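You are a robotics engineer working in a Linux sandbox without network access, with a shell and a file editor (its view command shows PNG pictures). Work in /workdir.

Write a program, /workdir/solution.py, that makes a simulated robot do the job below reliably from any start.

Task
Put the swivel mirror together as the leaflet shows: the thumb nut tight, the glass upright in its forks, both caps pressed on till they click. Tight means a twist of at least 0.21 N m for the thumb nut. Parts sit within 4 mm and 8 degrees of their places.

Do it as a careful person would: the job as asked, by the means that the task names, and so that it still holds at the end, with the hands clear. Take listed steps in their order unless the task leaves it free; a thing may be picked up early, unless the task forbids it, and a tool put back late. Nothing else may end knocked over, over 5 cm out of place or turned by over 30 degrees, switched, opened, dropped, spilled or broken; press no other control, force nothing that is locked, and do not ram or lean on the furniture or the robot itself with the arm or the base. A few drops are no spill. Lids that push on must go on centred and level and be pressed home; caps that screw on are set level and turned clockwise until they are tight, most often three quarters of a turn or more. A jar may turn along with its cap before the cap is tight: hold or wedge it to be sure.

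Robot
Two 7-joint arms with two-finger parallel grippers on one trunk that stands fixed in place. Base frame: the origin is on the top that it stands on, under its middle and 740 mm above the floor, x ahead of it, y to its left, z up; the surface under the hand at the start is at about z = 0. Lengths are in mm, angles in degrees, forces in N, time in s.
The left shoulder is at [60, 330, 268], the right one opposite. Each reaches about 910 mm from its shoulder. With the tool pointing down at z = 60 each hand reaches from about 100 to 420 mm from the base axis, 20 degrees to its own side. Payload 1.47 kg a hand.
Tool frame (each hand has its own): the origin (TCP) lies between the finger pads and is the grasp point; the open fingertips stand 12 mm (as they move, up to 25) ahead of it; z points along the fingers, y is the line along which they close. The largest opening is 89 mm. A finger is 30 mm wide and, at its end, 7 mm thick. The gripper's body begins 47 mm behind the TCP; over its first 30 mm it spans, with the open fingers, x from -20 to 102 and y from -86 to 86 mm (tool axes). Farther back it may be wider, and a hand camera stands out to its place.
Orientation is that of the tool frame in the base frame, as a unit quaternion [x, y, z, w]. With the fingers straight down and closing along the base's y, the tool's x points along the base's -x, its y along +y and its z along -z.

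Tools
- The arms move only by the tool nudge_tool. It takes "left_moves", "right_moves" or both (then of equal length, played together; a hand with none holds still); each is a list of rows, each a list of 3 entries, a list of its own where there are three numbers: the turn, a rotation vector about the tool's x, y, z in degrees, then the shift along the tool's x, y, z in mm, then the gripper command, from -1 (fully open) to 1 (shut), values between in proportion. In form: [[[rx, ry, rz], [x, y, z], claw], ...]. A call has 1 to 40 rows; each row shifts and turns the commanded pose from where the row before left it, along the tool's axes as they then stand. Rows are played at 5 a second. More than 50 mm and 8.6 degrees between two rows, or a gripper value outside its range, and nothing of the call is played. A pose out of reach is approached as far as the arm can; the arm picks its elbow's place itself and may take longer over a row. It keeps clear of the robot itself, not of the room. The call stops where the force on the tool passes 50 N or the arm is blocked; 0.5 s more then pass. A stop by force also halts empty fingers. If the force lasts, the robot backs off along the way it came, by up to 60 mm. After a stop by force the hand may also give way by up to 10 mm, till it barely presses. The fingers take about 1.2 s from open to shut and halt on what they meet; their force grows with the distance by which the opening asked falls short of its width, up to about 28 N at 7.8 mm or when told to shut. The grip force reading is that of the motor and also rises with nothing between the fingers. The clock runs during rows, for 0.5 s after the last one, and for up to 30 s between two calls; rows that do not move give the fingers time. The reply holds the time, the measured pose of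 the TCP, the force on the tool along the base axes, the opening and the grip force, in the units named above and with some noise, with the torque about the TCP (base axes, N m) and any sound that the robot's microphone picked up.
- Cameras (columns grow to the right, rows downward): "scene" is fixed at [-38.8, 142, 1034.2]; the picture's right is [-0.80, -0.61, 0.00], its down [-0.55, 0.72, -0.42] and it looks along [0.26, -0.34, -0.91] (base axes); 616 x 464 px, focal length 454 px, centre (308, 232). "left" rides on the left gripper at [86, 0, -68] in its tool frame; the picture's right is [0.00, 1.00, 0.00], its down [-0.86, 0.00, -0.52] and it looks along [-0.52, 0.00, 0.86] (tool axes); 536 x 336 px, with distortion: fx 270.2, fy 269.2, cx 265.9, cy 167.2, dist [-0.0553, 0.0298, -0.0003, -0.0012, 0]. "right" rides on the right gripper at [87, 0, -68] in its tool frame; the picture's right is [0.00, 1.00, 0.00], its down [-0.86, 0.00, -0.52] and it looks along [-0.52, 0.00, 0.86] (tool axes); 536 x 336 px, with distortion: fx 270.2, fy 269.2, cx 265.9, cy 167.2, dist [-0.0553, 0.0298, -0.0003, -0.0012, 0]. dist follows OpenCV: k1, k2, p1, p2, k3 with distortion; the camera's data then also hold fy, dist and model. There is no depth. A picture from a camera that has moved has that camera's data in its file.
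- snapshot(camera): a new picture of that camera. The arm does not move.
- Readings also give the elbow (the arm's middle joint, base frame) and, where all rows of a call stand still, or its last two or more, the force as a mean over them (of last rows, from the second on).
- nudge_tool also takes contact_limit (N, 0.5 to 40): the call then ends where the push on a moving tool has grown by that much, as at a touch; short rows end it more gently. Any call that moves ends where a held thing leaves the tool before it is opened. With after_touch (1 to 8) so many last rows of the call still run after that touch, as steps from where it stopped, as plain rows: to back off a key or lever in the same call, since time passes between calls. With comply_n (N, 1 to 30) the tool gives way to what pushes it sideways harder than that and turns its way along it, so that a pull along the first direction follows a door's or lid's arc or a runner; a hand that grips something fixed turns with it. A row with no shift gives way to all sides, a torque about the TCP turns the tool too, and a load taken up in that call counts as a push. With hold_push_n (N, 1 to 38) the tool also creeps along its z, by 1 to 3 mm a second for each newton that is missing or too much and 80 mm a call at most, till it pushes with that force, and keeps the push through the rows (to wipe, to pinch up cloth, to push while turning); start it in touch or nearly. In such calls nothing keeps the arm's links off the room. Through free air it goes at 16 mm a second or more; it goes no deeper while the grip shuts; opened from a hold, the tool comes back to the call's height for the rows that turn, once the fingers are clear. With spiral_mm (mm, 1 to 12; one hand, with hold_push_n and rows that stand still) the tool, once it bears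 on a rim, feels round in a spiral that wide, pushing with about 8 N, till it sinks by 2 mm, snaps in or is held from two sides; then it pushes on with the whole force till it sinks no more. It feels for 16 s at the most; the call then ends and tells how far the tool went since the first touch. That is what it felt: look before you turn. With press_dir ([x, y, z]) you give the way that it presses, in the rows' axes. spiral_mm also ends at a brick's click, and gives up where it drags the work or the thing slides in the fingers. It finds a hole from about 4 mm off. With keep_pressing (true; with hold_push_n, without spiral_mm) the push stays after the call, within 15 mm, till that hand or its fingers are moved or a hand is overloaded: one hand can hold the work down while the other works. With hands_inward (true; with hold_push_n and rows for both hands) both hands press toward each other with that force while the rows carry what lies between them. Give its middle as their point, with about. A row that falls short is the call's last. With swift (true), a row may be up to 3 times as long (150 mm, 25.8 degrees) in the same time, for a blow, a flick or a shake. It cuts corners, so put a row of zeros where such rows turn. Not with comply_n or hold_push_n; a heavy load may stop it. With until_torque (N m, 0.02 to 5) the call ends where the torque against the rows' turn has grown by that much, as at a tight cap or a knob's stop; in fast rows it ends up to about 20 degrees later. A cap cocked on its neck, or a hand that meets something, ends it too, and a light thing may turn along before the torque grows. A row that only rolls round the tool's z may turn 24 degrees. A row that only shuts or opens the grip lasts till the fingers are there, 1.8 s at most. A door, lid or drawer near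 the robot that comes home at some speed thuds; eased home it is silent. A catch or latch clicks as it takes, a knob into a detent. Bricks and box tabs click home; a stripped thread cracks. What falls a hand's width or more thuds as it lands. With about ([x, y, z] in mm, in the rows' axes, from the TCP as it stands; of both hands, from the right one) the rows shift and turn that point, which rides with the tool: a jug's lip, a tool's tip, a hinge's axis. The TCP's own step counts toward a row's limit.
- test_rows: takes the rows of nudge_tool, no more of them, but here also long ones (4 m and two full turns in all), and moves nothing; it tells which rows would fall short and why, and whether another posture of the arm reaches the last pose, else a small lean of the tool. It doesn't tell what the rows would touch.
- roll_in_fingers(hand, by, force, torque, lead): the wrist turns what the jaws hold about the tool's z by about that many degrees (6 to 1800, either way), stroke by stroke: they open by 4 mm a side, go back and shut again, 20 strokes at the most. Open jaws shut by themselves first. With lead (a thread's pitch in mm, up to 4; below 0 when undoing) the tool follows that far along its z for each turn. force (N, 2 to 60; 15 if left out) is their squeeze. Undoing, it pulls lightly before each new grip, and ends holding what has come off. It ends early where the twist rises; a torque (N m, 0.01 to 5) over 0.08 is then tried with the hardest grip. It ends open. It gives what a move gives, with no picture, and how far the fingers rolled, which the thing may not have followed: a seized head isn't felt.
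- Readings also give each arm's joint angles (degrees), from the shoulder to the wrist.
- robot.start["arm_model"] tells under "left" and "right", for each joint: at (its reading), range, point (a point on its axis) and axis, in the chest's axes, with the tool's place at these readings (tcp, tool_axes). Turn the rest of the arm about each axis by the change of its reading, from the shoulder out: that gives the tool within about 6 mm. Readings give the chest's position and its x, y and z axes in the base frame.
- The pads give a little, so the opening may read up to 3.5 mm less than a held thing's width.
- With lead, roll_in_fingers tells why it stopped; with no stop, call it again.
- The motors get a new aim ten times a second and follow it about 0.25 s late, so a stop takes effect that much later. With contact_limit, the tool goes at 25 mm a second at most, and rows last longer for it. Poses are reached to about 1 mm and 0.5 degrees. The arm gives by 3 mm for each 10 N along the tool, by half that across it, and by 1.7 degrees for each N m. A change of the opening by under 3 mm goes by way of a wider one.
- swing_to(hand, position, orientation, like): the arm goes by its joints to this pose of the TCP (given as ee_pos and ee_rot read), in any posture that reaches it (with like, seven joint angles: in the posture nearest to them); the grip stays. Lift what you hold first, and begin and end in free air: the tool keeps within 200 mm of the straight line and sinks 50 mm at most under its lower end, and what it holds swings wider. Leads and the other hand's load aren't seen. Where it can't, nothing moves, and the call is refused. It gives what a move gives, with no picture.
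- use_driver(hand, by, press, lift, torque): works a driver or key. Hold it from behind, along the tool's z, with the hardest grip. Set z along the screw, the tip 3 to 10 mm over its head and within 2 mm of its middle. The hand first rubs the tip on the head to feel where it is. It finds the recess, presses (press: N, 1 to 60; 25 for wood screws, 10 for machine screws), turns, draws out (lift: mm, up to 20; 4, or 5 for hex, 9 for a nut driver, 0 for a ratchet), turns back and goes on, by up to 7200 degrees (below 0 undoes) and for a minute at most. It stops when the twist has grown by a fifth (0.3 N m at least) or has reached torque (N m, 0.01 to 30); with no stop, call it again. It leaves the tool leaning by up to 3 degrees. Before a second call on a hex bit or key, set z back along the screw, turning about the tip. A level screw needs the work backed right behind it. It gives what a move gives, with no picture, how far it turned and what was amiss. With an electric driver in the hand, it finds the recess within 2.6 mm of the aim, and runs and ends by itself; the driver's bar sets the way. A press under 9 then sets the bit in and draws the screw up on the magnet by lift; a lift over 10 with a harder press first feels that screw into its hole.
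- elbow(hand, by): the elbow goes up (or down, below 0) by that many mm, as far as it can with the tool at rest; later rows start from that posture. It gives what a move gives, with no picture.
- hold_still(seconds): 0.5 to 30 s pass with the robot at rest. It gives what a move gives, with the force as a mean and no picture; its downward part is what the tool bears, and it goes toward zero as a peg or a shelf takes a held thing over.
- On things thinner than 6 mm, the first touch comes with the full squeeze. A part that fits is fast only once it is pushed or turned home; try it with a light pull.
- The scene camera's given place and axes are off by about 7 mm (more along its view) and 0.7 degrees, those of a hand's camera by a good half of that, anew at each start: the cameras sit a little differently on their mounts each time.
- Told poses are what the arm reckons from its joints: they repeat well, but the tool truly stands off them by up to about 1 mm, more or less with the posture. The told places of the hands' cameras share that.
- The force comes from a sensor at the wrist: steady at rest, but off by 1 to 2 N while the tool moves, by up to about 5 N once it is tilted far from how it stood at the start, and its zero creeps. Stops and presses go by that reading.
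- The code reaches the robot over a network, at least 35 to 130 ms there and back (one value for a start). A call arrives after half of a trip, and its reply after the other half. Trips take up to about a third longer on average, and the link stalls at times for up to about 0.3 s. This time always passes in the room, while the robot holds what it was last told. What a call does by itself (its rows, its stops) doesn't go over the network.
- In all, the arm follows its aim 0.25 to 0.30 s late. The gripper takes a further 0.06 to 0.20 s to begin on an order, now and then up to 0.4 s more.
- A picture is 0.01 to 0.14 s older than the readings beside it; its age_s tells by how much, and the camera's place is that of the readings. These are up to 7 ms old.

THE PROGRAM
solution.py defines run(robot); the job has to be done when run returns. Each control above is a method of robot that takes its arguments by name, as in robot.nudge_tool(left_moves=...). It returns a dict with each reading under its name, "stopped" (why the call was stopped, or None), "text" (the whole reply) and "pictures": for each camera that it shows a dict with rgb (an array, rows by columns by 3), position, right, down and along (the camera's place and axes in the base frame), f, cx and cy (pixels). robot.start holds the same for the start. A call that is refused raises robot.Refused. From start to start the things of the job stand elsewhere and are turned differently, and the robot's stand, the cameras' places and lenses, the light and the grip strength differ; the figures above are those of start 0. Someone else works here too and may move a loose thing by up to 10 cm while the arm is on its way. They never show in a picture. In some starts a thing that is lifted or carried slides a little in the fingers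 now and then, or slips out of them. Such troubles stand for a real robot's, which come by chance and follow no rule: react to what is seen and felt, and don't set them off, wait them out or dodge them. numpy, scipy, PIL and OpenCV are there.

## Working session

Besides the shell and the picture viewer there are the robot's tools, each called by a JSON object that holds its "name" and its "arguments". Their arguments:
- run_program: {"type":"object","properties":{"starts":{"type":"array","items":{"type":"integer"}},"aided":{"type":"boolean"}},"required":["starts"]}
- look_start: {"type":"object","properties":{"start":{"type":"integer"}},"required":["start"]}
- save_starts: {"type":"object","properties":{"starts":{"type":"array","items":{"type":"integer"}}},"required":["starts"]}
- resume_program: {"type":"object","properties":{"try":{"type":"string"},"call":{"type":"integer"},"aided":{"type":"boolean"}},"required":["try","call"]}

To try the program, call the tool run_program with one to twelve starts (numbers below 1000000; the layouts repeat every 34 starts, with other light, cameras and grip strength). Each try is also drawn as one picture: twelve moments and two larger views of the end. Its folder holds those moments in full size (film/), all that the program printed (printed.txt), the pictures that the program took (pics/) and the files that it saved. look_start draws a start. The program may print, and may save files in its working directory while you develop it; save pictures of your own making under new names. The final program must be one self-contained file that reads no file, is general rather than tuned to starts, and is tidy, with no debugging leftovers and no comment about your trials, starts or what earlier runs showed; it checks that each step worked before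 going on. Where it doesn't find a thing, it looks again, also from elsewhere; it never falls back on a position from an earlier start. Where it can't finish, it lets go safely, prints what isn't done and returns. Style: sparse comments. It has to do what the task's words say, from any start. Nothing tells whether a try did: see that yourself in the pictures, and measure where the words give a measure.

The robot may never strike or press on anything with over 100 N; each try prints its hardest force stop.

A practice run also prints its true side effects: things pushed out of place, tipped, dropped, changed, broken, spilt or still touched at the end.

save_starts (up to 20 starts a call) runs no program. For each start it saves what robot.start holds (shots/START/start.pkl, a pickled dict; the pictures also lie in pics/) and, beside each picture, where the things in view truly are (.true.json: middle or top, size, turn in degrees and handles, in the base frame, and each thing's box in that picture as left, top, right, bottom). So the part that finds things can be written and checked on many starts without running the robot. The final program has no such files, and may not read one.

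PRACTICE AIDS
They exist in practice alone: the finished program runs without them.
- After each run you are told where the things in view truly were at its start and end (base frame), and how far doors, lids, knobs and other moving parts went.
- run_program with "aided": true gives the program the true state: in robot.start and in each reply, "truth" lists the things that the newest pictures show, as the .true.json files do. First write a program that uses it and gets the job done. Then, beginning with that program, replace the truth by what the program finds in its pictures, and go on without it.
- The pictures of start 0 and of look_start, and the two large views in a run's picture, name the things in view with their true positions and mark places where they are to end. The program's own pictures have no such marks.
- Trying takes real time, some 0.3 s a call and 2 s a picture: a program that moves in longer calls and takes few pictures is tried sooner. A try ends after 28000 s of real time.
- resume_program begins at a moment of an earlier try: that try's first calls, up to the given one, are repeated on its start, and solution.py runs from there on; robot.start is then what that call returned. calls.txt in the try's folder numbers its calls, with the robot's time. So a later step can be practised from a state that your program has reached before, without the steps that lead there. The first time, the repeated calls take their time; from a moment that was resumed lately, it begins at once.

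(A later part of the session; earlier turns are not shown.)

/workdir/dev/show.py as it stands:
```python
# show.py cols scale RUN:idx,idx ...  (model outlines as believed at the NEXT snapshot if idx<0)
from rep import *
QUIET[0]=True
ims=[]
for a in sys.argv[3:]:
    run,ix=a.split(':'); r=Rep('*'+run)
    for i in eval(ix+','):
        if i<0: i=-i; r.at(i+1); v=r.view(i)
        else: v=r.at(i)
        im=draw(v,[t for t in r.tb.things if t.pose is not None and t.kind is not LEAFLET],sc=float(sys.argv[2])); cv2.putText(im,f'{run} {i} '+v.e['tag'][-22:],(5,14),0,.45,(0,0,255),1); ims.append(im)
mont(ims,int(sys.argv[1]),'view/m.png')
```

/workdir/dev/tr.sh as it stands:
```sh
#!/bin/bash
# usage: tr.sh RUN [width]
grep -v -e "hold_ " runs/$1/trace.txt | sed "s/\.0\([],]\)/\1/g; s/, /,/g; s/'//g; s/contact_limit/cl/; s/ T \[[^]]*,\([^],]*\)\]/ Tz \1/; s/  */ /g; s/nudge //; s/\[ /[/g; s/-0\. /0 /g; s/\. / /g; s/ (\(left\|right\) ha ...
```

```bash
cd /workdir && cat src/i_job.py
```

```text
# ---------------------------------------------------------------- the job

NUT_SEAT = 112.0
SNUG, TIGHT = 0.12, 0.21        # N m: the nut has met the bar; it is tight
SUNK = 10.0                     # a part this near its seat has passed the mouth
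UPRIGHT = 4.0


class Job:
    def __init__(self, robot):
        self.rig = Rig(robot)
        self.table = Table(self.rig.body)
        self.eyes, self.planner = Eyes(self.rig, self.table), Planner(self.rig, self.table)
        self.origin = self.goal = None      # where the held part comes from and is to go
        self.misses = 0                     # how often it has failed to go in
        self.steps = [("find the parts", self.eyes.survey)]
        for part in self.table.parts:
            self.steps.append((f"fit the {part.name}", partial(self.fit, part)))
            if part.kind is NUT:
                self.steps.append(("tighten the thumb nut", self.tighten))
            if part.kind is GLASS:
                self.steps.append(("set the glass upright", self.straighten))
        self.steps.append(("see that the glass is still upright", self.straighten))

    def run(self):
        while self.steps and self.persist(self.steps[0][1]):
            note('DONE', self.steps[0][0])  #D
            self.steps.pop(0)
        self.persist(self.withdraw)
        if self.steps:
            print("Not done: " + "; ".join(name for name, _ in self.steps))
        else:
            print("The mirror is put together.")

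    def persist(self, step):
        for arm in self.rig.arms:
            arm.shunned.clear()
        patience = 12
        while patience > 0:
            try:
                for arm in self.rig.arms:
                    arm.back_out()
                step()
                return True
            except Trouble as trouble:
                print(trouble)
                patience -= trouble.weight
        return False

    def locate(self, *needed):
        for thing in self.table.things:
            if thing.lost and (thing in needed or thing.pose is not None):
                self.eyes.seek(thing)
            if thing.lost and thing in needed:
                raise Missing(f"the {thing.name} is nowhere to be seen")
            if thing.lost:
                thing.pose = None

    def fit(self, last):
        """Brings the parts up to the last one to their places."""
        due = self.table.parts[:self.table.parts.index(last) + 1]
        if last.lost and not last.kind.stands:
            self.look_in_seats(last)
        for _ in range(10):
            self.locate(self.table.foot, *(part.root for part in due))
            arm = next((arm for arm in self.rig.arms if arm.load), None)
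            if arm is None:
                part = next((part for part in due if not self.has_arrived(part)), None)
                if part is None:
                    return
                arm = self.take(*self.planner.next_move(part))
            # A part that doesn't go in is put down and gripped anew.
            self.deliver(arm, [self.goal] if self.misses < 3 else [])
        raise Trouble(f"the {last.name} hasn't got to its place")

    def take(self, part, plan):
        if plan.pick is None:
            part.root.lost = True
            raise Trouble(f"the {part.name} can't be brought to its place")
        note('PLAN', part.name, plan.pick.arm.name, plan.cost, 'tilt', math.degrees(math.asin((part.pose @ plan.pick.grip)[2, 0])), 'seat', plan.seat.pose[:3, 3], 'lean', lean(part.pose[:3, 2]), lean(plan.seat.pose[:3, 2]))  #D
        self.goal, self.misses = plan.seat, 0
        self.pick(part, plan.pick)
        return plan.pick.arm

    def look_in_seats(self, part):
        """A part that can't stand by itself may have dropped into its old place or its new one."""
        near = part.pose[:3, 3]
        for seat in (self.origin, self.goal):
            part.on, part.local, part.lost = seat.base, seat.local, False
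            views = self.eyes.inspect(part, [])
            if views and self.eyes.shows_seated(part, views + self.eyes.inspect(part, views)):
                return
        part.lose(near)

    def has_arrived(self, part):
        """A part that was lost may turn out to be in its place."""
        for seat in self.planner.seats(part) if part.on is None else ():
            if norm((part.pose - seat.pose)[:3, 3]) < 3.5 and lean(part.pose[:3, 2]) < 8:
                part.on, part.pose = seat.base, frame(seat.pose[:3, 3], turn(Z * heading(part.pose[:3, 0])))
        return part.root is self.table.foot

    def reach_for(self, part, reach):
        """Brings the open fingers round the part, looking at it on the way down."""
        arm = reach.arm
        arm.open_to(reach.opening)
        arm.travel(reach.posture, self.table.solids(), PICK_LIFT)
        views = [self.eyes.look(arm)]
        self.eyes.measure(part, views)
        arm.way_out = arm.pose[2, 3], reach.opening
        leeway = 4, 4, max(4, 0.3 * (part.kind.height - part.kind.low) * part.pose[2, 2])
        for height in (25, 0):
            goal = raised(part.pose @ reach.grip, height)
            if arm.line(goal, 5, contact_limit=5)["stopped"] or norm((arm.pose - goal)[:3, 3] / leeway) > 1:
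                arm.shunned.append(reach.posture)
                raise Trouble(f"the fingers didn't get round the {part.name}")
            if height:
                self.eyes.measure(part, views + [self.eyes.look(arm)])

    def grip(self, part, reach):
        arm = reach.arm
        arm.open_to(0)
        if abs(arm.opening - grip_width(part.kind, reach.grip)) > 4.5:
            arm.shunned.append(reach.posture)
            raise Trouble(f"the fingers shut to {arm.opening:.0f} mm, which is not the {part.name}'s width")

    def pick(self, part, reach):
        arm = reach.arm
        self.reach_for(part, reach)
        self.grip(part, reach)
        # The fingers centre and square the part, but only along the line on which they close.
        held = inv(arm.pose) @ part.pose
        pitch = turn_of(held[:3, :3] @ reach.grip[:3, :3]) * Y
        held[1, 3] = inv(reach.grip)[1, 3]
        arm.load, arm.load_pose = part, frame(held[:3, 3], turn(pitch) @ reach.grip[:3, :3].T)
        self.origin = Seat(part.on, part.local, part.on.kind.height - part.local[2, 3] if part.on else 0, not part.on)
        part.on, part.local, part.level = None, None, 0.0
        self.eyes.note_grip(arm)
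        arm.back_out()

    def deliver(self, arm, seats):
        """Puts the held part in one of the seats, or else down somewhere, and lets go."""
        part = arm.load
        spots = self.planner.spots(part, arm.pose[:3, 3]) if part.kind.stands else []
        for seat in *seats, *spots, self.origin:
            reach = self.planner.delivery(arm, seat)
            if np.isfinite(reach.cost):
                break
        else:
            raise NoWay(f"there is no place in reach for the {part.name}")
        arm.travel(reach.posture, self.table.solids(), seat.lift(part.kind))
        facing = reach.grip @ arm.load_pose
        place = self.eyes.measure_seat(arm, seat) @ facing
        note('  goal', place[:3, 3])  #D
        arm.way_out = arm.pose[2, 3], reach.opening
        arm.shunned.append(reach.posture)
        if seat.base is None:
            arm.ease(raised(place, 14), [0])
            self.lower(arm, place, 0, 3)
        else:
            self.misses += 1
            {CAP: self.press_on, NUT: self.start_nut}.get(part.kind, self.slide_in)(arm, place, seat.depth)
        arm.shunned.pop()
        arm.load, part.on, part.local = None, seat.base, seat.local
        if seat.base and part.kind is NUT:
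            part.local = raised(seat.local, -THREAD_PITCH)
        if seat.loose or self.misses and seat.base is None:
            part.lose(place[:3, 3])
            arm.rise(1.5)
            arm.open_to(reach.opening)
            arm.line(arm.aimed @ frame(Z * -15), 3)
        arm.back_out()
        if seat.base and not self.eyes.confirm(arm, part):
            part.lose(place[:3, 3])
            raise Trouble(f"the {part.name} doesn't show in its place")

    def lower(self, arm, place, depth, force=4.0):
        """Lowers the part till it bears on something, slowly at the mouth and the end; tells how far is left."""
        for end, step in ((max(depth - 16, -3), 1.2), (10, 5), (-8, 1.2)):
            way = arm.above(place) - end
            if way > 4 and arm.rise(-way, step, contact_limit=force)["stopped"]:
                break
        note('  lowered', (arm.pose @ arm.load_pose - place)[:3, 3])  #D
        return arm.above(place)

    def slide_in(self, arm, place, depth):
        if arm.load.kind is POST:
            # After a miss: it may have rolled between the pads.
            place = place @ spin(Z * (0, 3.5, -3.5)[(self.misses - 1) % 3])
        if not arm.ease(raised(place, depth + 8)):
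            # The part hangs lower than it looked.
            place = raised(place, arm.above(place) - depth)
            note('  early touch', place[:3, 3])  #D
        stuck_at = np.inf
        while arm.above(place) > SUNK and SUNK < self.lower(arm, place, depth) < stuck_at - 2:
            stuck_at = arm.above(place)
            arm.push(4, 3, spiral_mm=2.5 if self.misses % 2 else 4)
        note('  seated', (arm.pose @ arm.load_pose - place)[:3, 3])  #D
        if arm.above(place) > SUNK:
            raise Trouble(f"the {arm.load.name} doesn't go in")
        if arm.above(place) < -6.5 or arm.load.kind is DISH and not arm.resists(arm.pose[:3, 1]):
            raise Trouble(f"the {arm.load.name} went down beside its place")

    def peck(self, arm, place, depth):
        """Tries spots round the place; yields whenever the part has sunk past the mouth."""
        for x, y in [(0, 0), *hoop(0.9, 6), *hoop(1.7, 10)]:
            if not arm.ease(raised(place, depth + 3) @ frame((x, y, 0)), (12, 7, 3, 0)):
                raise Trouble(f"the {arm.load.name} touched something above its place")
            if self.lower(arm, place, depth, 3) < depth - 2.2:
                yield
            arm.rise(depth + 6 - arm.above(place), 4)

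    def press_on(self, arm, place, depth):
        clicks = self.rig.clicks
        for _ in self.peck(arm, place, depth):
            for force in (5, 8, 11, 15):
                if self.rig.clicks == clicks:
                    arm.push(force, 5)
            if self.rig.clicks > clicks:
                return
        raise Trouble("the cap didn't click")

    def stroke(self, arm, end):
        """Turns the nut clockwise up to that roll, following its thread; tells whether it met resistance."""
        count = max(1, int((end - arm.roll) / 15))
        rows = [(Z * 15, Z * THREAD_PITCH * 15 / 360)] * count
        return bool(arm.play(rows, until_torque=SNUG, comply_n=1.5)["stopped"])

    def wind_back(self, arm, by):
        count = max(1, math.ceil(by / 23))
        arm.play([(Z * -by / count, Z * 0)] * count)

    def start_nut(self, arm, place, depth):
        """Sets the nut on the rod and turns it till the thread holds it."""
        solids = self.table.solids(*self.table.pile(self.table.foot))
        low, high = arm.roll_range(solids + [solid.at(frame(Z * 45)) for solid in solids])
        self.wind_back(arm, arm.roll - low)
        place = frame(place[:3, 3], turn(Z * heading((arm.pose @ arm.load_pose)[:3, 0])))
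        for _ in self.peck(arm, place, depth):
            self.stroke(arm, high)
            if arm.resists(Z):
                return
            break
        raise Trouble("the thumb nut didn't take the thread")

    def tighten(self):
        table, nut = self.table, self.table.nut
        self.locate(table.foot)
        grips = [raised(grip_pose(NUT, yaw, 0), 2.5) for yaw in NUT.yaws]
        options = [reach for arm in self.rig.arms for reach in self.planner.picks(arm, nut, grips)]
        reach = min(options, key=lambda r: r.cost + np.abs(r.posture - r.arm.posture).max() / 60)
        if not np.isfinite(reach.cost):
            raise NoWay("the thumb nut is out of reach")
        arm, reach.opening = reach.arm, NUT.width + 13
        self.reach_for(nut, reach)
        low, high = arm.roll_range(table.solids(*table.pile(table.foot)))
        self.wind_back(arm, arm.roll - low)
        snug, margin = False, 0.14
        while nut.local[2, 3] > NUT_SEAT - 4:
            idle, start = arm.read("wrist_torque")[2], heading(arm.pose[:3, 0])
            self.grip(nut, reach)
            if snug:
                if self.twist(arm, idle + TIGHT + margin):
                    break
                # A weak grip slips round the nut before the whole margin is reached.
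                margin = max(margin - 0.04, 0.06)
            snug = self.stroke(arm, high)
            turned = (start - heading(arm.pose[:3, 0]) + 10) % 360 - 10
            nut.local = raised(nut.local, -THREAD_PITCH * turned / 360)
            note('  stroke', turned, snug, nut.local[2, 3])  #D
            centre = arm.pose[:2, 3]
            arm.open_to(reach.opening)
            # The nut has eight flats.
            flats = (arm.roll - low + 5) // 45
            self.wind_back(arm, 45 * (min(flats, 1) if snug else flats))
            arm.line(frame((*centre, (nut.pose @ reach.grip)[2, 3]), aim(heading(arm.aimed[:3, 0]))))
        else:
            raise Trouble("the thumb nut doesn't get tight")
        note('  nut ends at', nut.local[2, 3])  #D
        nut.local = frame(Z * NUT_SEAT)
        arm.back_out()
        self.eyes.find_bar([self.eyes.look(arm)])
        if not self.eyes.confirm(arm, nut):
            raise Trouble("the thumb nut doesn't show down on the bar")

    def twist(self, arm, torque):
        """Turns on, bearing down so that the foot stays put; tells whether the wrist felt that torque."""
        arm.push(8, 5)
        wanted = np.clip(torque - arm.read("wrist_torque")[2], 0.15, 0.5)
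        reply = arm.play([(Z * 1.5, Z * 0)] * 30, hold_push_n=8, until_torque=float(wanted))
        return bool(reply["stopped"])

    def straighten(self):
        """Looks at the glass and, if it leans, pinches it upright."""
        glass = self.table.glass
        self.locate(self.table.foot)
        upright = self.planner.seats(glass)[0]
        grips = [grip_pose(GLASS, yaw, tilt) for tilt in (0, 15, 30, 42) for yaw in GLASS.yaws]
        reach = cheapest([r for arm in self.rig.arms for r in self.planner.places(arm, glass, upright, grips)])
        if not np.isfinite(reach.cost):
            raise NoWay("the glass is out of reach")
        arm = reach.arm
        arm.travel(reach.posture, self.table.solids(), PICK_LIFT)
        arm.open_to(70)
        for attempt in range(5):
            self.rig.settle(3)
            tilt = self.eyes.glass_tilt(arm)
            note('  glass tilt', tilt)  #D
            if abs(tilt) < UPRIGHT:
                return
            arm.way_out = arm.pose[2, 3], 70
            if arm.line(upright.pose @ reach.grip, 5, contact_limit=4)["stopped"]:
                raise Trouble("the fingers met the glass")
            for opening in (*range(62, 20, -8), 0):
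                arm.open_to(opening)
            # Its pins roll to one side of their slots; tipping it the other way makes them slip to the middle.
            pins, pinch = raised(upright.pose, 60), arm.aimed
            for angle in np.array([0.5, 1, 0.5, 0]) * (4, 3, 5)[attempt % 3] * -np.sign(tilt):
                arm.line(pins @ spin(X * angle) @ inv(pins) @ pinch)
            # It comes to rest between barely open fingers.
            arm.open_to(GLASS.width + 3.5)
            self.rig.settle(1)
            arm.back_out()
        raise Trouble("the glass doesn't stay upright")

    def withdraw(self):
        """Puts back what a hand still holds, and lifts the hands clear."""
        for arm in self.rig.arms:
            if arm.load is not None:
                self.deliver(arm, [self.origin] if self.misses < 6 else self.planner.spots(arm.load, arm.pose[:3, 3]))
            goal, reached = arm.chain.solve(raised(arm.pose, 60), arm.posture)
            if reached[0] and arm.pose[2, 3] < 340:
                with suppress(NoWay):
                    arm.travel(goal[0], self.table.solids())


def run(robot):
    Job(robot).run()
```

```bash
cd /workdir && cat src/h_eyes.py src/f_table.py
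```

```text
# ---------------------------------------------------------------- looking

SLIDE = (1.5, 0, 4, 0, 1.5, 0)      # how a part may slide between the pads
SIDEWAYS = (1, 0, 0, 0, 0, 0)
ROLL = (0.5, 0.5, 0.5, 0, 0, 4)


class Eyes:
    """Keeps track of the things with the hands' cameras."""

    def __init__(self, rig, table):
        self.rig, self.table = rig, table
        self.cameras = {arm: Camera(rig.robot.start["pictures"][arm.name], arm.pose) for arm in rig.arms}

    def view(self, arm, tool, rgb=None):
        load = [solid.at(arm.load_pose) for solid in arm.load.kind.solids] if arm.load else ()
        return View(self.cameras[arm], tool, arm.opening, rgb, load)

    def look(self, arm):
        self.rig.settle()
        picture = self.rig.robot.snapshot(camera=arm.name)["pictures"][arm.name]
        # The camera's axes are told more finely than the tool's.
        axes = (told_pose(picture) @ inv(self.cameras[arm].told))[:3, :3]
        keep(self, arm, axes)  #D
        return self.view(arm, frame(arm.pose[:3, 3], axes), picture["rgb"])

    def survey(self):
        """Looks all round with both hands, finds the things and learns how the cameras sit."""
        table, views = self.table, []
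        unknown = [box(3000, 3000, 0, 275), wall(0, 690)]
        for arm in self.rig.arms:
            arm.rise(max(345 - arm.pose[2, 3], 1), 40)
            # There may be a wall on any side where the arm isn't out already.
            walls = [wall(arm.side * 90, abs(arm.chain.shoulder[1]) + ELBOW_ROOM), wall(arm.side * 45, 600)]
            if clearance(*arm.balls(arm.posture, arm.tool_balls()), walls) > -25:
                unknown += walls
        for yaw in (-155, -65, 25, 115):
            for arm in sorted(self.rig.arms, key=lambda a: a.side * a.pose[1, 3]):
                goal = frame((400, arm.side * 245, 370), aim(arm.side * yaw))[None]
                with suppress(NoWay):
                    arm.travel(arm.chain.solve(goal, arm.chain.elbow_up(goal))[0][0], unknown)
                views.append(self.look(arm))
        self.calibrate(views)
        table.find_top(views, np.array([arm.chain.shoulder for arm in self.rig.arms]))
        note("wall", *[(round(heading(w.pose[:3, 0])), round(w.pose[:3, 3] @ w.pose[:3, 0] - 300)) for w in table.wall], len(table.spots))  #D

    def calibrate(self, views):
        table = self.table
        for camera in self.cameras.values():
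            own = [view for view in views if view.camera is camera]
            camera.learn_table([view.rgb for view in own])
            camera.mount = camera.mount @ frame(own[0].finger_shift(np.max([view.rgb for view in own], 0)))
        large = [table.dish, table.bar, *table.holders]
        for things, reach in (large, 10), ([t for t in table.things if t.on is None], 4):
            table.find(things, views)
            marks = [thing for thing in things if not thing.lost and thing.kind is not LEAFLET]
            quality = align([[thing] for thing in marks], views, table.solids(*marks) + self.rig.body,
                            (10, 10, 0, 0, 0, 5), reach=reach, calibrate=True)
            note('calibrated', quality, *[np.r_[d[:3, 3], turn_of(d[:3, :3])] for d in (inv(c.told) @ c.mount for c in self.cameras.values())])  #D

    def peer(self, arms, goals, points, weights, earlier=()):
        """Takes a picture from that one of the tool poses which shows the most of the points."""
        solids, options = self.table.solids(), []
        for arm in arms:
            for goal, cost, posture in zip(goals, *arm.rate(goals, 0, arm.tool_balls(), solids)):
                if np.isfinite(cost):
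                    view = self.view(arm, goal)
                    cost -= 15 * view.sees(points, solids + self.rig.body) @ weights / weights.sum()
                    cost += sum(max(0, 5 - norm((view.pose - old.pose)[:3, 3]) / 40) for old in earlier)
                    cost += np.abs(posture - arm.posture).max() / 80 + 8 * bool(arm.load)
                    options.append((cost, arm, posture))
        for _, arm, posture in sorted(options, key=lambda option: option[0])[:5]:
            with suppress(NoWay):
                arm.travel(posture, solids)
                return [self.look(arm)]
        return []

    def viewpoints(self, target, tilts, distances):
        eye = self.cameras[self.rig.arms[0]].mount
        return [frame(target, aim(yaw, tilt)) @ frame(-carry(eye, (0, -0.15 * far, far)))
                for yaw, tilt, far in product(range(0, 360, 30), tilts, distances)]

    def inspect(self, thing, earlier):
        """Takes a close, slanted picture of the thing from a new side."""
        points = carry(thing.pose, thing.kind.corners) + Z
        near = 215 + norm(np.ptp(points, axis=0)) / 2
        goals = self.viewpoints(points.mean(0), (-18, 0, 55), (near, near + 70))
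        return self.peer(self.rig.arms, goals, points, np.ones(len(points)), earlier)

    def seek(self, thing):
        """Searches outward from where the thing was, till two close pictures agree on it."""
        table, views, close = self.table, [], []
        points = np.array(list(product(range(-100, 901, 30), range(-810, 811, 30), [20.0])))
        points = points[clearance(points[:, None], 0, table.solids(*table.pile(thing)) + self.rig.body) > 0]
        former = X * 300 if thing.pose is None else thing.pose[:3, 3]
        weights = 1 / (1 + (norm(points - former) / 150) ** 3)
        for _ in range(22):
            new = [] if thing.lost else self.inspect(thing, close)
            close = close[-1:] + new if new else []
            if not new:
                target = points[weights.argmax()]
                new = self.peer(self.rig.arms, self.viewpoints(target, (0, 25, 50), (320, 430)), points, weights, views)
                weights[norm(points - target) < 120] *= 0.5
            for view in new:
                views.append(view)
                weights[view.classes_at(points) == TABLE] *= 0.15
                table.find_again(thing, views[-3:])
            if not thing.lost and sum(view.sees(thing.pose[None, :3, 3])[0] for view in close) == 2:
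                if table.bar.on and not table.foot.lost and norm((thing.pose - table.foot.pose)[:3, 3]) < 160:
                    self.find_bar(views[-3:])
                thing.leeway += 0.15 * (norm(thing.pose[:3, 3] - former) < 6)
                return
        thing.lost = True

    def fit(self, thing, views, spread=FLAT, **options):
        table = self.table
        pile, glass = table.pile(thing), table.glass
        others = table.solids(*pile) + self.rig.body
        if glass.on is table.bar and thing is not glass:
            # In its forks the glass swivels: it tells little about the rest and may hide more of it.
            pile = [member for member in pile if member is not glass]
            others.append(drum(61, -20, 20).at(glass.solids[0].pose))
        if thing.on is None:
            thing.pose = raised(thing.pose, thing.level - thing.pose[2, 3])
        before = thing.pose  #D
        quality = align([pile], views, others, spread, **options)
        thing.on and note('  fit', thing.name, 'q', quality, 'at', thing.pose[:3, 3], heading(thing.pose[:3, 0]), 'moved', (thing.pose - before)[:3, 3], turn_of(thing.pose[:3, :3] @ before[:3, :3].T))  #D
        return quality

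    def track(self, thing, views):
        """Refits a thing that may have been nudged."""
        before, found = thing.pose, []
        yaws = (-6, 0, 6) if self.table.bar.root is thing or not thing.kind.is_round else (0,)
        nudges = [(0, 0, 0, 3), (0, 0, 0, 10)] + [(x, y, yaw, 6) for x, y in [(0, 0), *hoop(8, 6)] for yaw in yaws]
        for x, y, yaw, reach in nudges:
            if len(found) < 2 or max(quality for quality, _ in found) < 0.75:
                thing.pose = frame(before[:3, 3] + (x, y, 0), turn(Z * yaw) @ before[:3, :3])
                found.append((self.fit(thing, views, reach=reach) - 0.05 * (len(found) > 1), thing.pose))
        thing.pose = best_of(found)
        note('  track', thing.name, *[q for q, _ in found[:2]], max(q for q, _ in found), 'at', thing.pose[:3, 3], heading(thing.pose[:3, 0]), 'moved', (thing.pose - before)[:3, 3], heading((inv(before) @ thing.pose)[:3, 0]), 'bare', self.bare_share(thing, views))  #D
        return max(quality for quality, _ in found)

    def bare_share(self, thing, views):
        """How much of the thing's place in the pictures shows the table instead."""
        table = self.table
        thing = table.dish if table.dish.on is thing else thing
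        body = thing.solids[0]
        middle = body.pose[:3, 3]
        points = np.vstack([middle + (body.corners - middle) * share for share in (0.3, 0.5, 0.7)])
        others = table.solids(thing) + self.rig.body
        classes = np.concatenate([view.classes_at(points[view.sees(points, others)]) for view in views])
        return (classes == TABLE).sum() / max(len(classes), len(points) / 2)

    def measure(self, thing, views):
        """Refines where the thing's pile stands, and notes which things have left their places."""
        root, before = thing.root, thing.root.pose
        for other in self.table.things:
            if other.on is None and other.pose is not None and other.kind is not LEAFLET:
                if norm((other.pose - before)[:3, 3]) < 250 and self.bare_share(other, views) > 0.8 + other.leeway:
                    other.lost = True
        evidence = self.track(root, views) - self.bare_share(root, views) / 2
        if evidence + root.leeway < (0.75 if root.kind.colour == PINK else 0.45):
            root.pose, root.lost = before, True
        for other in self.table.things:
            if other.lost and other.pose is not None:
                raise Trouble(f"the {other.name} is not where it was")

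    def find_bar(self, views):
        """Finds how the bar is turned on the rod, unless it still is as it was."""
        bar, found = self.table.bar, []
        points = [(side * x, y, 16) for side in (-1, 1) for x in range(22, 86, 7) for y in (-8.5, 8.5)]
        coarse = self.table.best_turn(bar, bar.pose, Z, points, views)
        for bar.pose in bar.pose, coarse, coarse @ spin(Z * -8), coarse @ spin(Z * 8):
            found.append((self.fit(bar, views, (0, 0, 0, 0, 0, 5)) - 0.05 * bool(found), bar.pose))
        bar.pose = best_of(found)

    def measure_seat(self, arm, seat):
        """Looks at how the part sits in the hand and at its seat, past the part if need be; gives the seat's pose."""
        views, base = [self.look(arm)], seat.base
        self.follow_slide(arm, views[0])
        if base is None:
            return seat.pose
        points = np.vstack([solid.corners for thing in self.table.pile(base) for solid in thing.solids])
        note('  seat seen', views[0].sees(points).mean())  #D
        posture, goals = arm.posture, []
        if base.kind is POST:
            axis = frame(seat.pose[:3, 3])
            goals = [raised(axis, 40) @ spin(Z * yaw) @ inv(axis) @ arm.pose for yaw in (-120, -70, 70, 120)]
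        elif views[0].sees(points).mean() < 0.15:
            goals = [frame((x, y, z)) @ arm.pose for x, y in hoop(70, 8) + hoop(125, 12) for z in (10, 60)]
        if goals:
            views += self.peer([arm], goals, points + Z, np.ones(len(points)))
        self.measure(base, views)
        if goals:
            arm.travel(posture, self.table.solids(), seat.lift(arm.load.kind))
        with supposing([base]):
            if base.kind is BAR:
                self.fit(base, views, (1, 1, 0, 0, 0, 2), reach=3)
            elif base.kind is POST:
                self.fit(base, views, (2, 2, 0, 1, 1, 2), pivot=raised(base.pose, POST_LENGTH))
                # The camera's errors cancel in the picture that shows both the cap and the post.
                self.fit(base, views[:1], (0.5, 0.5, 0, 0, 0, 0), reach=2)
            return seat.pose

    def gauge(self, arm, view, pose, spread, reach, pivot=None):
        """How well and where the picture shows the held part, in the tool frame."""
        view = View(view.camera, view.tool, view.opening, view.rgb)
        held = Thing(arm.load.kind, local=view.tool @ pose)
        pivot = pad_pose(view.opening) if pivot is None else pivot
        quality = align([[held]], [view], [], spread, view.tool @ pivot, reach)
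        return quality, inv(view.tool) @ held.pose

    def note_grip(self, arm):
        """Measures the gripped part while it still stands, so that its height is known."""
        view = self.look(arm)
        arm.load_pose = self.gauge(arm, view, arm.load_pose, SIDEWAYS, 5)[1]
        arm.first_seen = self.gauge(arm, view, arm.load_pose, SLIDE, 4)[1]
        arm.load_bias = inv(arm.load_pose) @ arm.first_seen

    def follow_slide(self, arm, view):
        """Notes how far the held part has sunk, tipped or rolled between the pads."""
        kind, pads = arm.load.kind, pad_pose(view.opening)
        found = [(self.gauge(arm, view, arm.load_pose @ arm.load_bias, SIDEWAYS, 4)[0] + 0.08, arm.load_pose)]
        for sunk, tipped in product(np.arange(0, max(kind.height - kind.low - 5, 16), 3), (0, -10, 10)):
            guess = frame(-sunk * view.tool[2, :3]) @ pads @ spin(Y * tipped) @ inv(pads) @ arm.first_seen
            quality, pose = self.gauge(arm, view, guess, SLIDE, 6)
            found.append((quality - sunk / 300 - abs(tipped) / 100, pose @ inv(arm.load_bias)))
        before = arm.load_pose  #D
        arm.load_pose = self.gauge(arm, view, best_of(found), SIDEWAYS, 4)[1]
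        if kind is POST:
            quality, pose = self.gauge(arm, view, arm.load_pose, ROLL, 4, arm.load_pose @ frame(Z * 75))
            rolled = heading((inv(arm.load_pose) @ pose)[:3, 0])
            note('  rolled', rolled, quality)  #D
            if quality > 0.78 and abs(rolled) > 3:
                arm.load_pose = arm.load_pose @ spin(Z * rolled)
        note('  slide', arm.load.name, 'q', found[0][0], max(q for q, _ in found), (arm.load_pose - before)[:3, 3], turn_of(arm.load_pose[:3, :3] @ before[:3, :3].T)[1])  #D

    def confirm(self, arm, part):
        """Whether the part shows in its place, from here or from elsewhere."""
        views = [self.look(arm)]
        for _ in range(3):
            if self.shows_seated(part, views[-1:]):
                return True
            views += self.inspect(part, views)
        return self.shows_seated(part, views)

    def shows_seated(self, part, views):
        self.track(part.root, views)
        if part.kind is GLASS:
            return self.fit_glass(views) > 0.5
        with supposing([part]):
            seat = part.pose
            quality = self.fit(part, views, (1, 1, 1, 1, 1, 1), reach=4)
            return quality > 0.5 and norm((part.pose - seat)[:3, 3]) < 4

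    def fit_glass(self, views):
        """Follows how the glass has swivelled in its forks."""
        glass, found = self.table.glass, []
        pins = glass.pose @ frame(Z * 60)
        rim = [(x, y, 60 + z) for x, z in hoop(59, 48) for y in (-4, 4)]
< truncated lines 261-274 >
...       return wrap(turn_of(glass.local[:3, :3])[0], 180)


# ---------------------------------------------------------------- finding and measuring

def best_of(pairs):
    return max(pairs, key=lambda pair: pair[0])[1]


def score(kind, pose, views):
    """How well the pictures agree that such a thing stands there on the bare table, 0 to 1."""
    body = kind.solids[0].at(pose)
    fill, bare, weight = np.array([view.overlap(body, kind.colour) for view in views]).T
    total = weight.sum() + 2
    return fill @ weight / total * min(1.0, bare @ weight / total / 0.35)


def rim_share(pose, views):
    """How much of the upper rim of a glass at that pose looks pink."""
    rim = carry(pose, [(x, 0, 60 + z) for x, z in hoop(58, 48) if z > 0])
    classes = np.concatenate([view.classes_at(rim) for view in views])
    return (classes == PINK).sum() / ((classes >= 0).sum() + 1)


def climb(kind, pose, views):
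    """The best scoring pose nearby."""
    best, size = score(kind, pose, views), max(kind.solids[0].half)
    moves = [(X, 0), (-X, 0), (Y, 0), (-Y, 0)]
    if not kind.is_round or lean(pose[:3, 2]) > 45:
        moves += [(0 * X, 80 / size), (0 * X, -80 / size)]
    step = size / 4
    while step > 0.6 + size / 120:
        middle = frame(kind.solids[0].at(pose).pose[:3, 3])
        trials = [middle @ frame(way * step, turn(Z * yaw * step)) @ inv(middle) @ pose for way, yaw in moves]
        scores = [score(kind, trial, views) for trial in trials]
        if max(scores) > best:
            best, pose = max(scores), trials[np.argmax(scores)]
        else:
            step /= 2
    return best, pose


def guesses(kind, rest, views):
    """Poses that would explain patches of the kind's colour."""
    body = kind.solids[0].at(rest)
    for view in views:
        for blob in view.blobs(kind.colour):
            spots = view.at_height(blob[::len(blob) // 300 + 1], body.pose[2, 3])
            along = np.linalg.eigh(np.cov(spots[:, :2].T))[1][:, 1]
            pose = frame(spots.mean(0), turn(Z * heading(along))) @ frame(-body.pose[:3, 3]) @ rest
            pixels = view.project(kind.solids[0].at(pose).corners).astype(np.float32)
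            if 0.2 * len(blob) < cv2.contourArea(cv2.convexHull(pixels)) * 0.4 < 1.8 * len(blob):
                yield pose


def foot_guesses(views):
    """The foot mirrors whatever is round it, so it is found by its rim: each edge votes for a middle."""
    (radius, _, height), borders = FOOT.corners[0], np.arange(-1100, 1101, 4.0)
    votes = 0
    for view in views:
        grey = cv2.GaussianBlur(view.rgb[..., 1], (0, 0), 1)
        edges = cv2.Canny(grey, 12, 24) > 0
        if edges.any():
            pixels = np.argwhere(edges)[:, ::-1]
            slopes = np.stack([cv2.Sobel(grey, cv2.CV_32F, *order, ksize=7)[edges] for order in ((0, 1), (1, 0))], 1)
            points, nexts = (view.at_height(at, height) for at in (pixels, pixels + unit(slopes) * (1, -1)))
            across = np.cross(unit(nexts - points), Z) * radius
            votes += np.histogram2d(*np.vstack([points + across, points - across]).T[:2], borders)[0]
    votes = cv2.GaussianBlur(votes, (0, 0), 1) - cv2.GaussianBlur(votes, (0, 0), 3)
    for _ in range(7):
        column, row = cv2.minMaxLoc(votes)[3]
        cv2.circle(votes, (column, row), 8, 0, -1)
        yield frame((borders[row] + 2, borders[column] + 2, 0))


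def leaflet_guesses(views):
    """The leaflet is where there are small pink patches on paper."""
    spots = []
    for view in views:
        paper = cv2.blur((view.classes == PALE).astype(np.float32), (41, 41))
        middles = [blob.mean(0).astype(int) for blob in view.blobs(PINK)]
        spots += [view.at_height(at, 130)[0] for at in middles if paper[at[1], at[0]] > 0.7]
    for (x, y), yaw in product([(0, 0), *hoop(70, 4)] if spots else [], range(0, 360, 30)):
        yield frame(np.median(spots, 0) + (x, y, -130), turn(Z * yaw))


def matches(kind, poses, views, count):
    """The best few distinct places among the guessed poses, as (score, pose)."""
    chosen = []
    for first, pose in sorted(((score(kind, pose, views), pose) for pose in poses), key=lambda m: -m[0]):
        if first > 0.2 and len(chosen) < count and all(norm(pose[:3, 3] - p[:3, 3]) > 20 for _, p in chosen):
            chosen.append(climb(kind, pose, views))
    return chosen


FLAT = (5, 5, 0.7, 0, 0, 5)


def align(groups, views, solids, spread=FLAT, pivot=None, reach=6.0, calibrate=False):
    """Moves the first thing of each group till the group's outlines lie on the pictures' edges.

    The spread tells how far it may be off, in mm and degrees about the pivot.
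    Returns the share of the outlines that then has an edge.
    """
    cameras = list(dict.fromkeys(view.camera for view in views)) if calibrate else []
    poses, mounts = [group[0].pose for group in groups], [camera.mount for camera in cameras]
    pivots = [frame(pose[:3, 3]) if pivot is None else pivot for pose in poses]
    spreads = np.r_[[*spread] * len(groups) + [4, 4, 4, 0.6, 0.6, 0.6] * len(cameras), 0.3] + 1e-4
    for index, (group, pose) in enumerate(zip(groups, poses)):
        if all(thing.kind.is_round for thing in group) and lean(pose[:3, 2]) < 45:
            spreads[6 * index + 5] = 1e-4
    values = np.zeros(len(spreads))
    for span in (reach, reach * 0.7, max(reach * 0.4, 2), 1.5, 1.5):
        rows, offsets, weights = [], [], []
        for view in views:
            outlines = [(index, view.outline(shape, solids + [s for thing in group for s in thing.solids]))
                        for index, group in enumerate(groups) for member in group for shape in member.shapes]
            for index, (points, normals) in outlines + [(None, view.finger_outline()) for _ in cameras[:1]]:
                if not len(points):
                    continue
                block = np.zeros((len(points), len(groups) + len(cameras), 6))
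                if index is not None:
                    block[:, index] = view.leverage(points, normals, pivots[index] @ frame(values[6 * index:][:3]))
                if calibrate:
                    block[:, len(groups) + cameras.index(view.camera)] = -view.leverage(points, normals, view.pose)
                # The last unknown is by how much blur makes outlines look wider.
                rows.append(np.c_[block.reshape(len(points), -1), np.full(len(points), index is not None)])
                offset, found = view.edges(points, normals, span)
                offsets.append(offset)
                weights.append(found)
        if sum(map(len, rows)) < 12:
            return 0.0
        rows, offsets, weights = np.vstack(rows), np.concatenate(offsets), np.concatenate(weights)
        step = robust_step(rows, offsets, weights, values, spreads, span / 3)
        values += step
        changes = [twist(v) for v in values[:-1].reshape(-1, 6)]
        for group, pose, about, change in zip(groups, poses, pivots, changes):
            group[0].pose = about @ change @ inv(about) @ pose
        for camera, mount, change in zip(cameras, mounts, changes[len(groups):]):
            camera.mount = mount @ change
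    return float(np.mean(weights & (np.abs(offsets - rows @ step) < 1)))


def sightings(kind, height, views, solids):
    """Where such a thing seems to stand upright at that height, as (certainty, pose)."""
    def edge_share(pose):
        return align([[Thing(kind, local=pose)]], views, solids, reach=4)

    def workable(poses):
        return [p for p in poses if norm(p[:3, 3]) < 1100 and clearance(p[None, :3, 3] + Z * 5, 0, solids) > 0]

    if kind is FOOT:
        return [(edge_share(pose) - 0.15, pose) for pose in workable(foot_guesses(views))]
    if kind is LEAFLET:
        return matches(kind, workable(leaflet_guesses(views)), views, 3)
    found = matches(kind, workable(guesses(kind, frame(Z * height), views)), views, 4 if kind is CAP else 3)
    return [(0.6 * value + 0.4 * edge_share(pose), pose) for value, pose in found]


def floor_under(point, solids):
    """Height of what lies below the point."""
    line = np.linspace(point * (1, 1, 0), point, 200)
    return line[clearance(line[:, None], 0, solids) < 0, 2].max(initial=0)


def fallen_sightings(kind, views, solids):
    """The same for a part that may lie any way up, and lean or lie on other things."""
    def middle_of(pose):
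        return kind.solids[0].at(pose).pose[:3, 3]

    def judge(start, spread):
        part = Thing(kind, local=climb(kind, start, views)[1])
        for reach in (10, 4) if kind.colour == PINK else (3, 3):
            share = align([[part]], views, solids, spread, frame(middle_of(part.pose)), reach)
        corners = carry(part.pose, kind.corners)
        leans = norm(part.pose[2, :3] - start[2, :3]) > 0.09
        gap = corners[:, 2].min()
        if leans:
            gap = min(gap, max(clearance(np.vstack(np.linspace(corners, corners.mean(0), 12)), 3, solids), 0))
        else:
            gap -= floor_under(middle_of(part.pose), solids)
        doubt = 0.04 * (spread is not FLAT) + 0.05 * leans + max(abs(gap) - 1.5, 0) / 15
        return 0.3 * score(kind, part.pose, views) + 0.7 * share - doubt, part.pose

    rests = [kind.grounded(spin(X * angle)) for angle in (0, *kind.falls)]
    poses = [pose for rest in rests for height in range(0, 210, 11)
             for pose in guesses(kind, raised(spin(Z * 90 * kind.is_round) @ rest, height), views)]
    for (_, guess), rest in product(matches(kind, poses, views, 2), rests):
        middle = middle_of(guess)
        for yaw in range(0, 360, 60 if kind.colour == GOLD and abs(rest[2, 2]) < 0.9 else 360):
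            pose = frame(middle, turn(Z * (heading(guess[:3, 0]) + yaw))) @ frame(-middle_of(rest)) @ rest
            yield judge(raised(kind.grounded(pose), floor_under(middle, solids)), FLAT)
            yield judge(pose, (5, 5, 5, 7, 7, 7))


class Table:
    """What stands where."""

    def __init__(self, robot_body):
        self.robot_body = robot_body
        self.foot, self.dish, self.sleeve, self.bar, self.nut, self.leaflet = map(
            Thing, (FOOT, DISH, SLEEVE, BAR, NUT, LEAFLET))
        self.holders = [Thing(POST_HOLDER), Thing(GLASS_HOLDER)]
        self.posts = [Thing(POST, self.holders[0], frame((x, 0, 3))) for x in (-32, 32)]
        self.glass = Thing(GLASS, self.holders[1], frame(Z * 4))
        self.caps = [Thing(CAP), Thing(CAP)]
        self.parts = [self.dish, self.sleeve, self.bar, self.nut, *self.posts, self.glass, *self.caps]
        self.things = [self.foot, *self.holders, self.leaflet, *self.parts]
        self.wall = []
        self.spots = np.zeros((0, 3))

    def solids(self, *skipped):
        return self.wall + [solid for thing in self.things if thing not in skipped for solid in thing.solids]

    def pile(self, base):
        return [base] + [thing for thing in self.things if thing.rests_on(base)]

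    def find(self, things, views):
        """Gives those of the things a new pose that the pictures show; the others are lost."""
        def showing(thing):
            covered = thing is self.foot and self.dish.on is thing
            return (DISH, self.dish.local[2, 3]) if covered else (thing.kind, 0)

        found = []
        for kind, height in dict.fromkeys(map(showing, things)):
            for value, pose in sightings(kind, height, views, self.robot_body):
                if value > 0.45:
                    bonus = rim_share(raised(pose, 4), views) if kind is GLASS_HOLDER else 0.05 * (kind is NUT)
                    found.append((value + bonus, pose, kind, height))
        for thing in things:
            thing.lost = True
        for value, pose, kind, height in sorted(found, key=lambda match: -match[0]):
            thing = next((t for t in things if t.lost and showing(t) == (kind, height)), None)
            others = self.solids(*(t for t in self.things if t.root.lost))
            if thing and clearance(kind.solids[0].at(pose).pose[None, :3, 3], 0, others) > 3:
                if thing is self.foot and thing.pose is not None:
                    pose = frame(pose[:3, 3], thing.pose[:3, :3])
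                thing.pose, thing.lost = raised(pose, -height), False
                note('found', thing.name, value, 'next', max([v for v, p, k, _ in found if (k is kind) != (norm((p - pose)[:3, 3]) < 20)] or [0]), pose[:3, 3], heading(pose[:3, 0]))  #D

    def find_again(self, thing, views):
        if thing not in self.parts:
            self.find([thing], views)
            return
        thing.lost = True
        known = [other for other in self.things if not other.root.lost]
        alike = [solid for other in known if other.kind.colour == thing.kind.colour or other is self.leaflet
                 for solid in other.solids]
        views = [view.without(thing.kind.colour, alike + self.wall + self.robot_body) for view in views]
        solids = [solid for other in known for solid in other.solids] + self.robot_body
        found = [match for match in fallen_sightings(thing.kind, views, solids) if match[0] > 0.58]
        if found:
            thing.pose = best_of(found)
            thing.level, thing.lost = thing.pose[2, 3], False
            note('found again', thing.name, thing.solids[0].pose[:3, 3], *[f'{v:.2f}/{lean(p[:3, 2]):.0f}' for v, p in sorted(found, key=lambda m: -m[0])[:6]])  #D

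    @staticmethod
    def best_turn(thing, pivot, axis, points, views):
        """The pose, turned about the pivot's axis, in which the most of a pink thing's points look pink."""
        poses = [pivot @ spin(axis * angle) @ inv(pivot) @ thing.pose for angle in range(-90, 90)]
        classes = np.hstack([view.classes_at(np.vstack([carry(pose, points) for pose in poses])).reshape(180, -1)
                             for view in views])
        votes = 2 * (classes == PINK).sum(1) - (classes >= 0).sum(1)
        return poses[np.argmax(sum(np.roll(votes, by) for by in range(-3, 4)))]

    def find_top(self, views, shoulders):
        """Notes where the table top is bare, and the wall along its edge behind the leaflet."""
        grid = np.stack(np.meshgrid(np.arange(-300, 1000, 10.0), np.arange(-1000, 1000, 10.0), [0.0]), -1)[:, :, 0]
        classes = np.array([view.classes_at(grid.reshape(-1, 3)) for view in views])
        votes, voters = (m.sum(0).reshape(grid.shape[:2]) for m in (classes == TABLE, classes >= 0))
        self.spots = grid[cv2.erode(np.uint8(votes * 2 > voters), np.ones((15, 15)), borderValue=0) > 0]
        top = grid[cv2.morphologyEx(np.uint8(votes > 0), cv2.MORPH_OPEN, np.ones((9, 9))) > 0]
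        if self.leaflet.pose is not None and len(top):
            yaw = heading(self.leaflet.pose[:3, 1])
            yaw += wrap(cv2.minAreaRect(top[:, :2].astype(np.float32))[2] - yaw, 90)
            way = turn(Z * yaw) @ X
            back = (carry(self.leaflet.pose, LEAFLET.corners) @ way).max()
            self.wall = [wall(yaw, max(back + 10, (shoulders @ way).max() + ELBOW_ROOM))]
```

```bash
cd /workdir && dev/tr.sh 028_start203 60 | head -70; OMP_NUM_THREADS=1 python3 dev/show.py 2 1 028_start203:13,18
```

```text
#1 1/1 l survey/rise/line [461.1,-34,345] F [-0.1,-0.1,-0.3]
#2 2/2 r survey/rise/line [186,-709.8,345.3] F [0,-0.1,0] Tz
#3 5/4 swing l travel/follow/swing dq 1 q [15,-24,0,117,0,87
#5 SNAP 1 left persist/survey/look
#6 9/10 swing r follow/swing/swing dq 1 q [-30,-20,1,115,1,8
#7 12/13 swing r follow/swing/swing dq 0 q [14,-24,0,117,0,8
#9 SNAP 2 right persist/survey/look
#10 17/19 swing l travel/follow/swing dq 2 q [12,-24,1,117,1
#12 SNAP 3 left persist/survey/look
#13 21/24 swing r travel/follow/swing dq 0 q [14,-24,0,117,0
#15 SNAP 4 right persist/survey/look
#16 25/28 swing r travel/follow/swing dq 1 q [13,-24,1,117,0
#18 SNAP 5 right persist/survey/look
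#19 29/33 swing l travel/follow/swing dq 1 q [13,-24,1,117,0
#21 SNAP 6 left persist/survey/look
#22 33/38 swing r travel/follow/swing dq 2 q [12,-24,1,117,0
#24 SNAP 7 right persist/survey/look
#25 37/42 swing l travel/follow/swing dq 1 q [13,-24,1,117,0
#27 SNAP 8 left persist/survey/look
found glass holder 1.58 next 0.79 [400.7 -442.81 0 ] 57.09
found dish 0.80 next 0 [187.22 -159.06 0 ] 177.04
found post holder 0.79 next 0.79 [207.95 -292.99 0 ] 126.28
found cross bar 0.76 next 0 [379.82 -65.54 0 ] 141.28
calibrated 0.89 [-1.62 2.61 10.11 -0.01 -0.22 -0.08] [1.75 0
found glass holder 1.70 next 0.78 [401.19 -443.3 0 ] 57.11
found thumb nut 1.00 next 0.70 [117.19 100.85 0 ] 45.68
found dish 0.94 next 0 [184.84 -158.88 0 ] -153.44
found sleeve 0.93 next 0 [482.96 131.73 0 ] 96.83
found cap 0.93 next 0.77 [200.5 -582.01 0 ] 73.83
found post holder 0.92 next 0.78 [206.86 -293.27 0 ] 125.94
found cross bar 0.91 next 0 [378.87 -64.66 0 ] 141.02
found leaflet 0.85 next 0 [663.75 -230.17 0 ] -90.00
found foot 0.77 next 0 [394 -242 0.] 0.00
found cap 0.77 next 0.93 [427.71 -600.62 0 ] 102.91
calibrated 0.94 [-1.63 2.63 10.15 0 -0.24 -0.11] [1.79 0.42 
wall (0,770) 1963
DONE find the parts
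PLAN dish left 4.80 tilt 42.00 seat [393.03 -241.24 18 ] lea
#28 48/63 l reach_for/open_to/stay [399.9,245.3,369.7] F [0.
#29 50/66 swing l follow/swing/swing dq 4 q [35,-10,7,135,-7
#30 52/68 swing l follow/swing/swing dq 11 q [56,3,16,152,-1
#31 54/68 swing l travel/follow/swing dq 2 q [68,14,5,152,-6
#33 SNAP 9 left take/pick/reach_for/look
 track dish 1.00 1.00 1.00 at [186.26 -159.13 -0.03] -153.44
#34 57/73 l pick/reach_for/line {cl: 5} [185.4,-153.8,59] F 
#36 SNAP 10 left take/pick/reach_for/look
 track dish 1.00 1.00 1.00 at [186.44 -159.03 -0.19] -153.44
#37 60/77 l pick/reach_for/line {cl: 5} [184.5,-153.6,33.9] 
#38 62/79 l grip/open_to/stay [184.5,-153.6,34.1] F [-0.1,0,
#40 SNAP 11 left take/pick/note_grip/look
#41 65/85 l back_out/rise/line [184.9,-153.4,94.3] F [0,0,-0
 make way right 60 [15 1 0 75 0 104 0.] 97.10 True 127.58
#42 69/90 swing r make_way/follow/swing dq 4 q [18,2,-4,74,0
#43 70/92 swing l travel/follow/swing dq 2 q [62,3,9,153,-14
#44 71/94 swing l travel/follow/swing dq 2 q [58,15,1,116,-1
#45 72/96 swing l travel/follow/swing dq 2 q [59,20,1,118,-2
#47 SNAP 12 left fit/deliver/measure_seat/look
 slide dish q 1.07 1.07 [0.01 0 0 ] -0.00
 seat seen 0.00
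#48 76/101 swing l travel/follow/swing dq 6 q [58,-2,3,146,2
#50 SNAP 13 left deliver/measure_seat/peer/look
 track foot 0.10 0.08 0.10 at [393.08 -240.75 0.05] -0.00 mo
PRINT the foot is not where it was
#51 80/108 swing r travel/follow/swing dq 0 q [12,-12,0,107,
#53 SNAP 14 right locate/seek/peer/look
found foot 0.72 next 0 [398 -238 0.] -0.00
#54 83/115 swing r travel/follow/swing dq 0 q [12,-11,0,109,
#56 SNAP 15 right seek/inspect/peer/look
found foot 0.64 next 0 [394 -242 0.] -0.00
#57 86/122 swing r travel/follow/swing dq 6 q [-12,-2,-3,105
```

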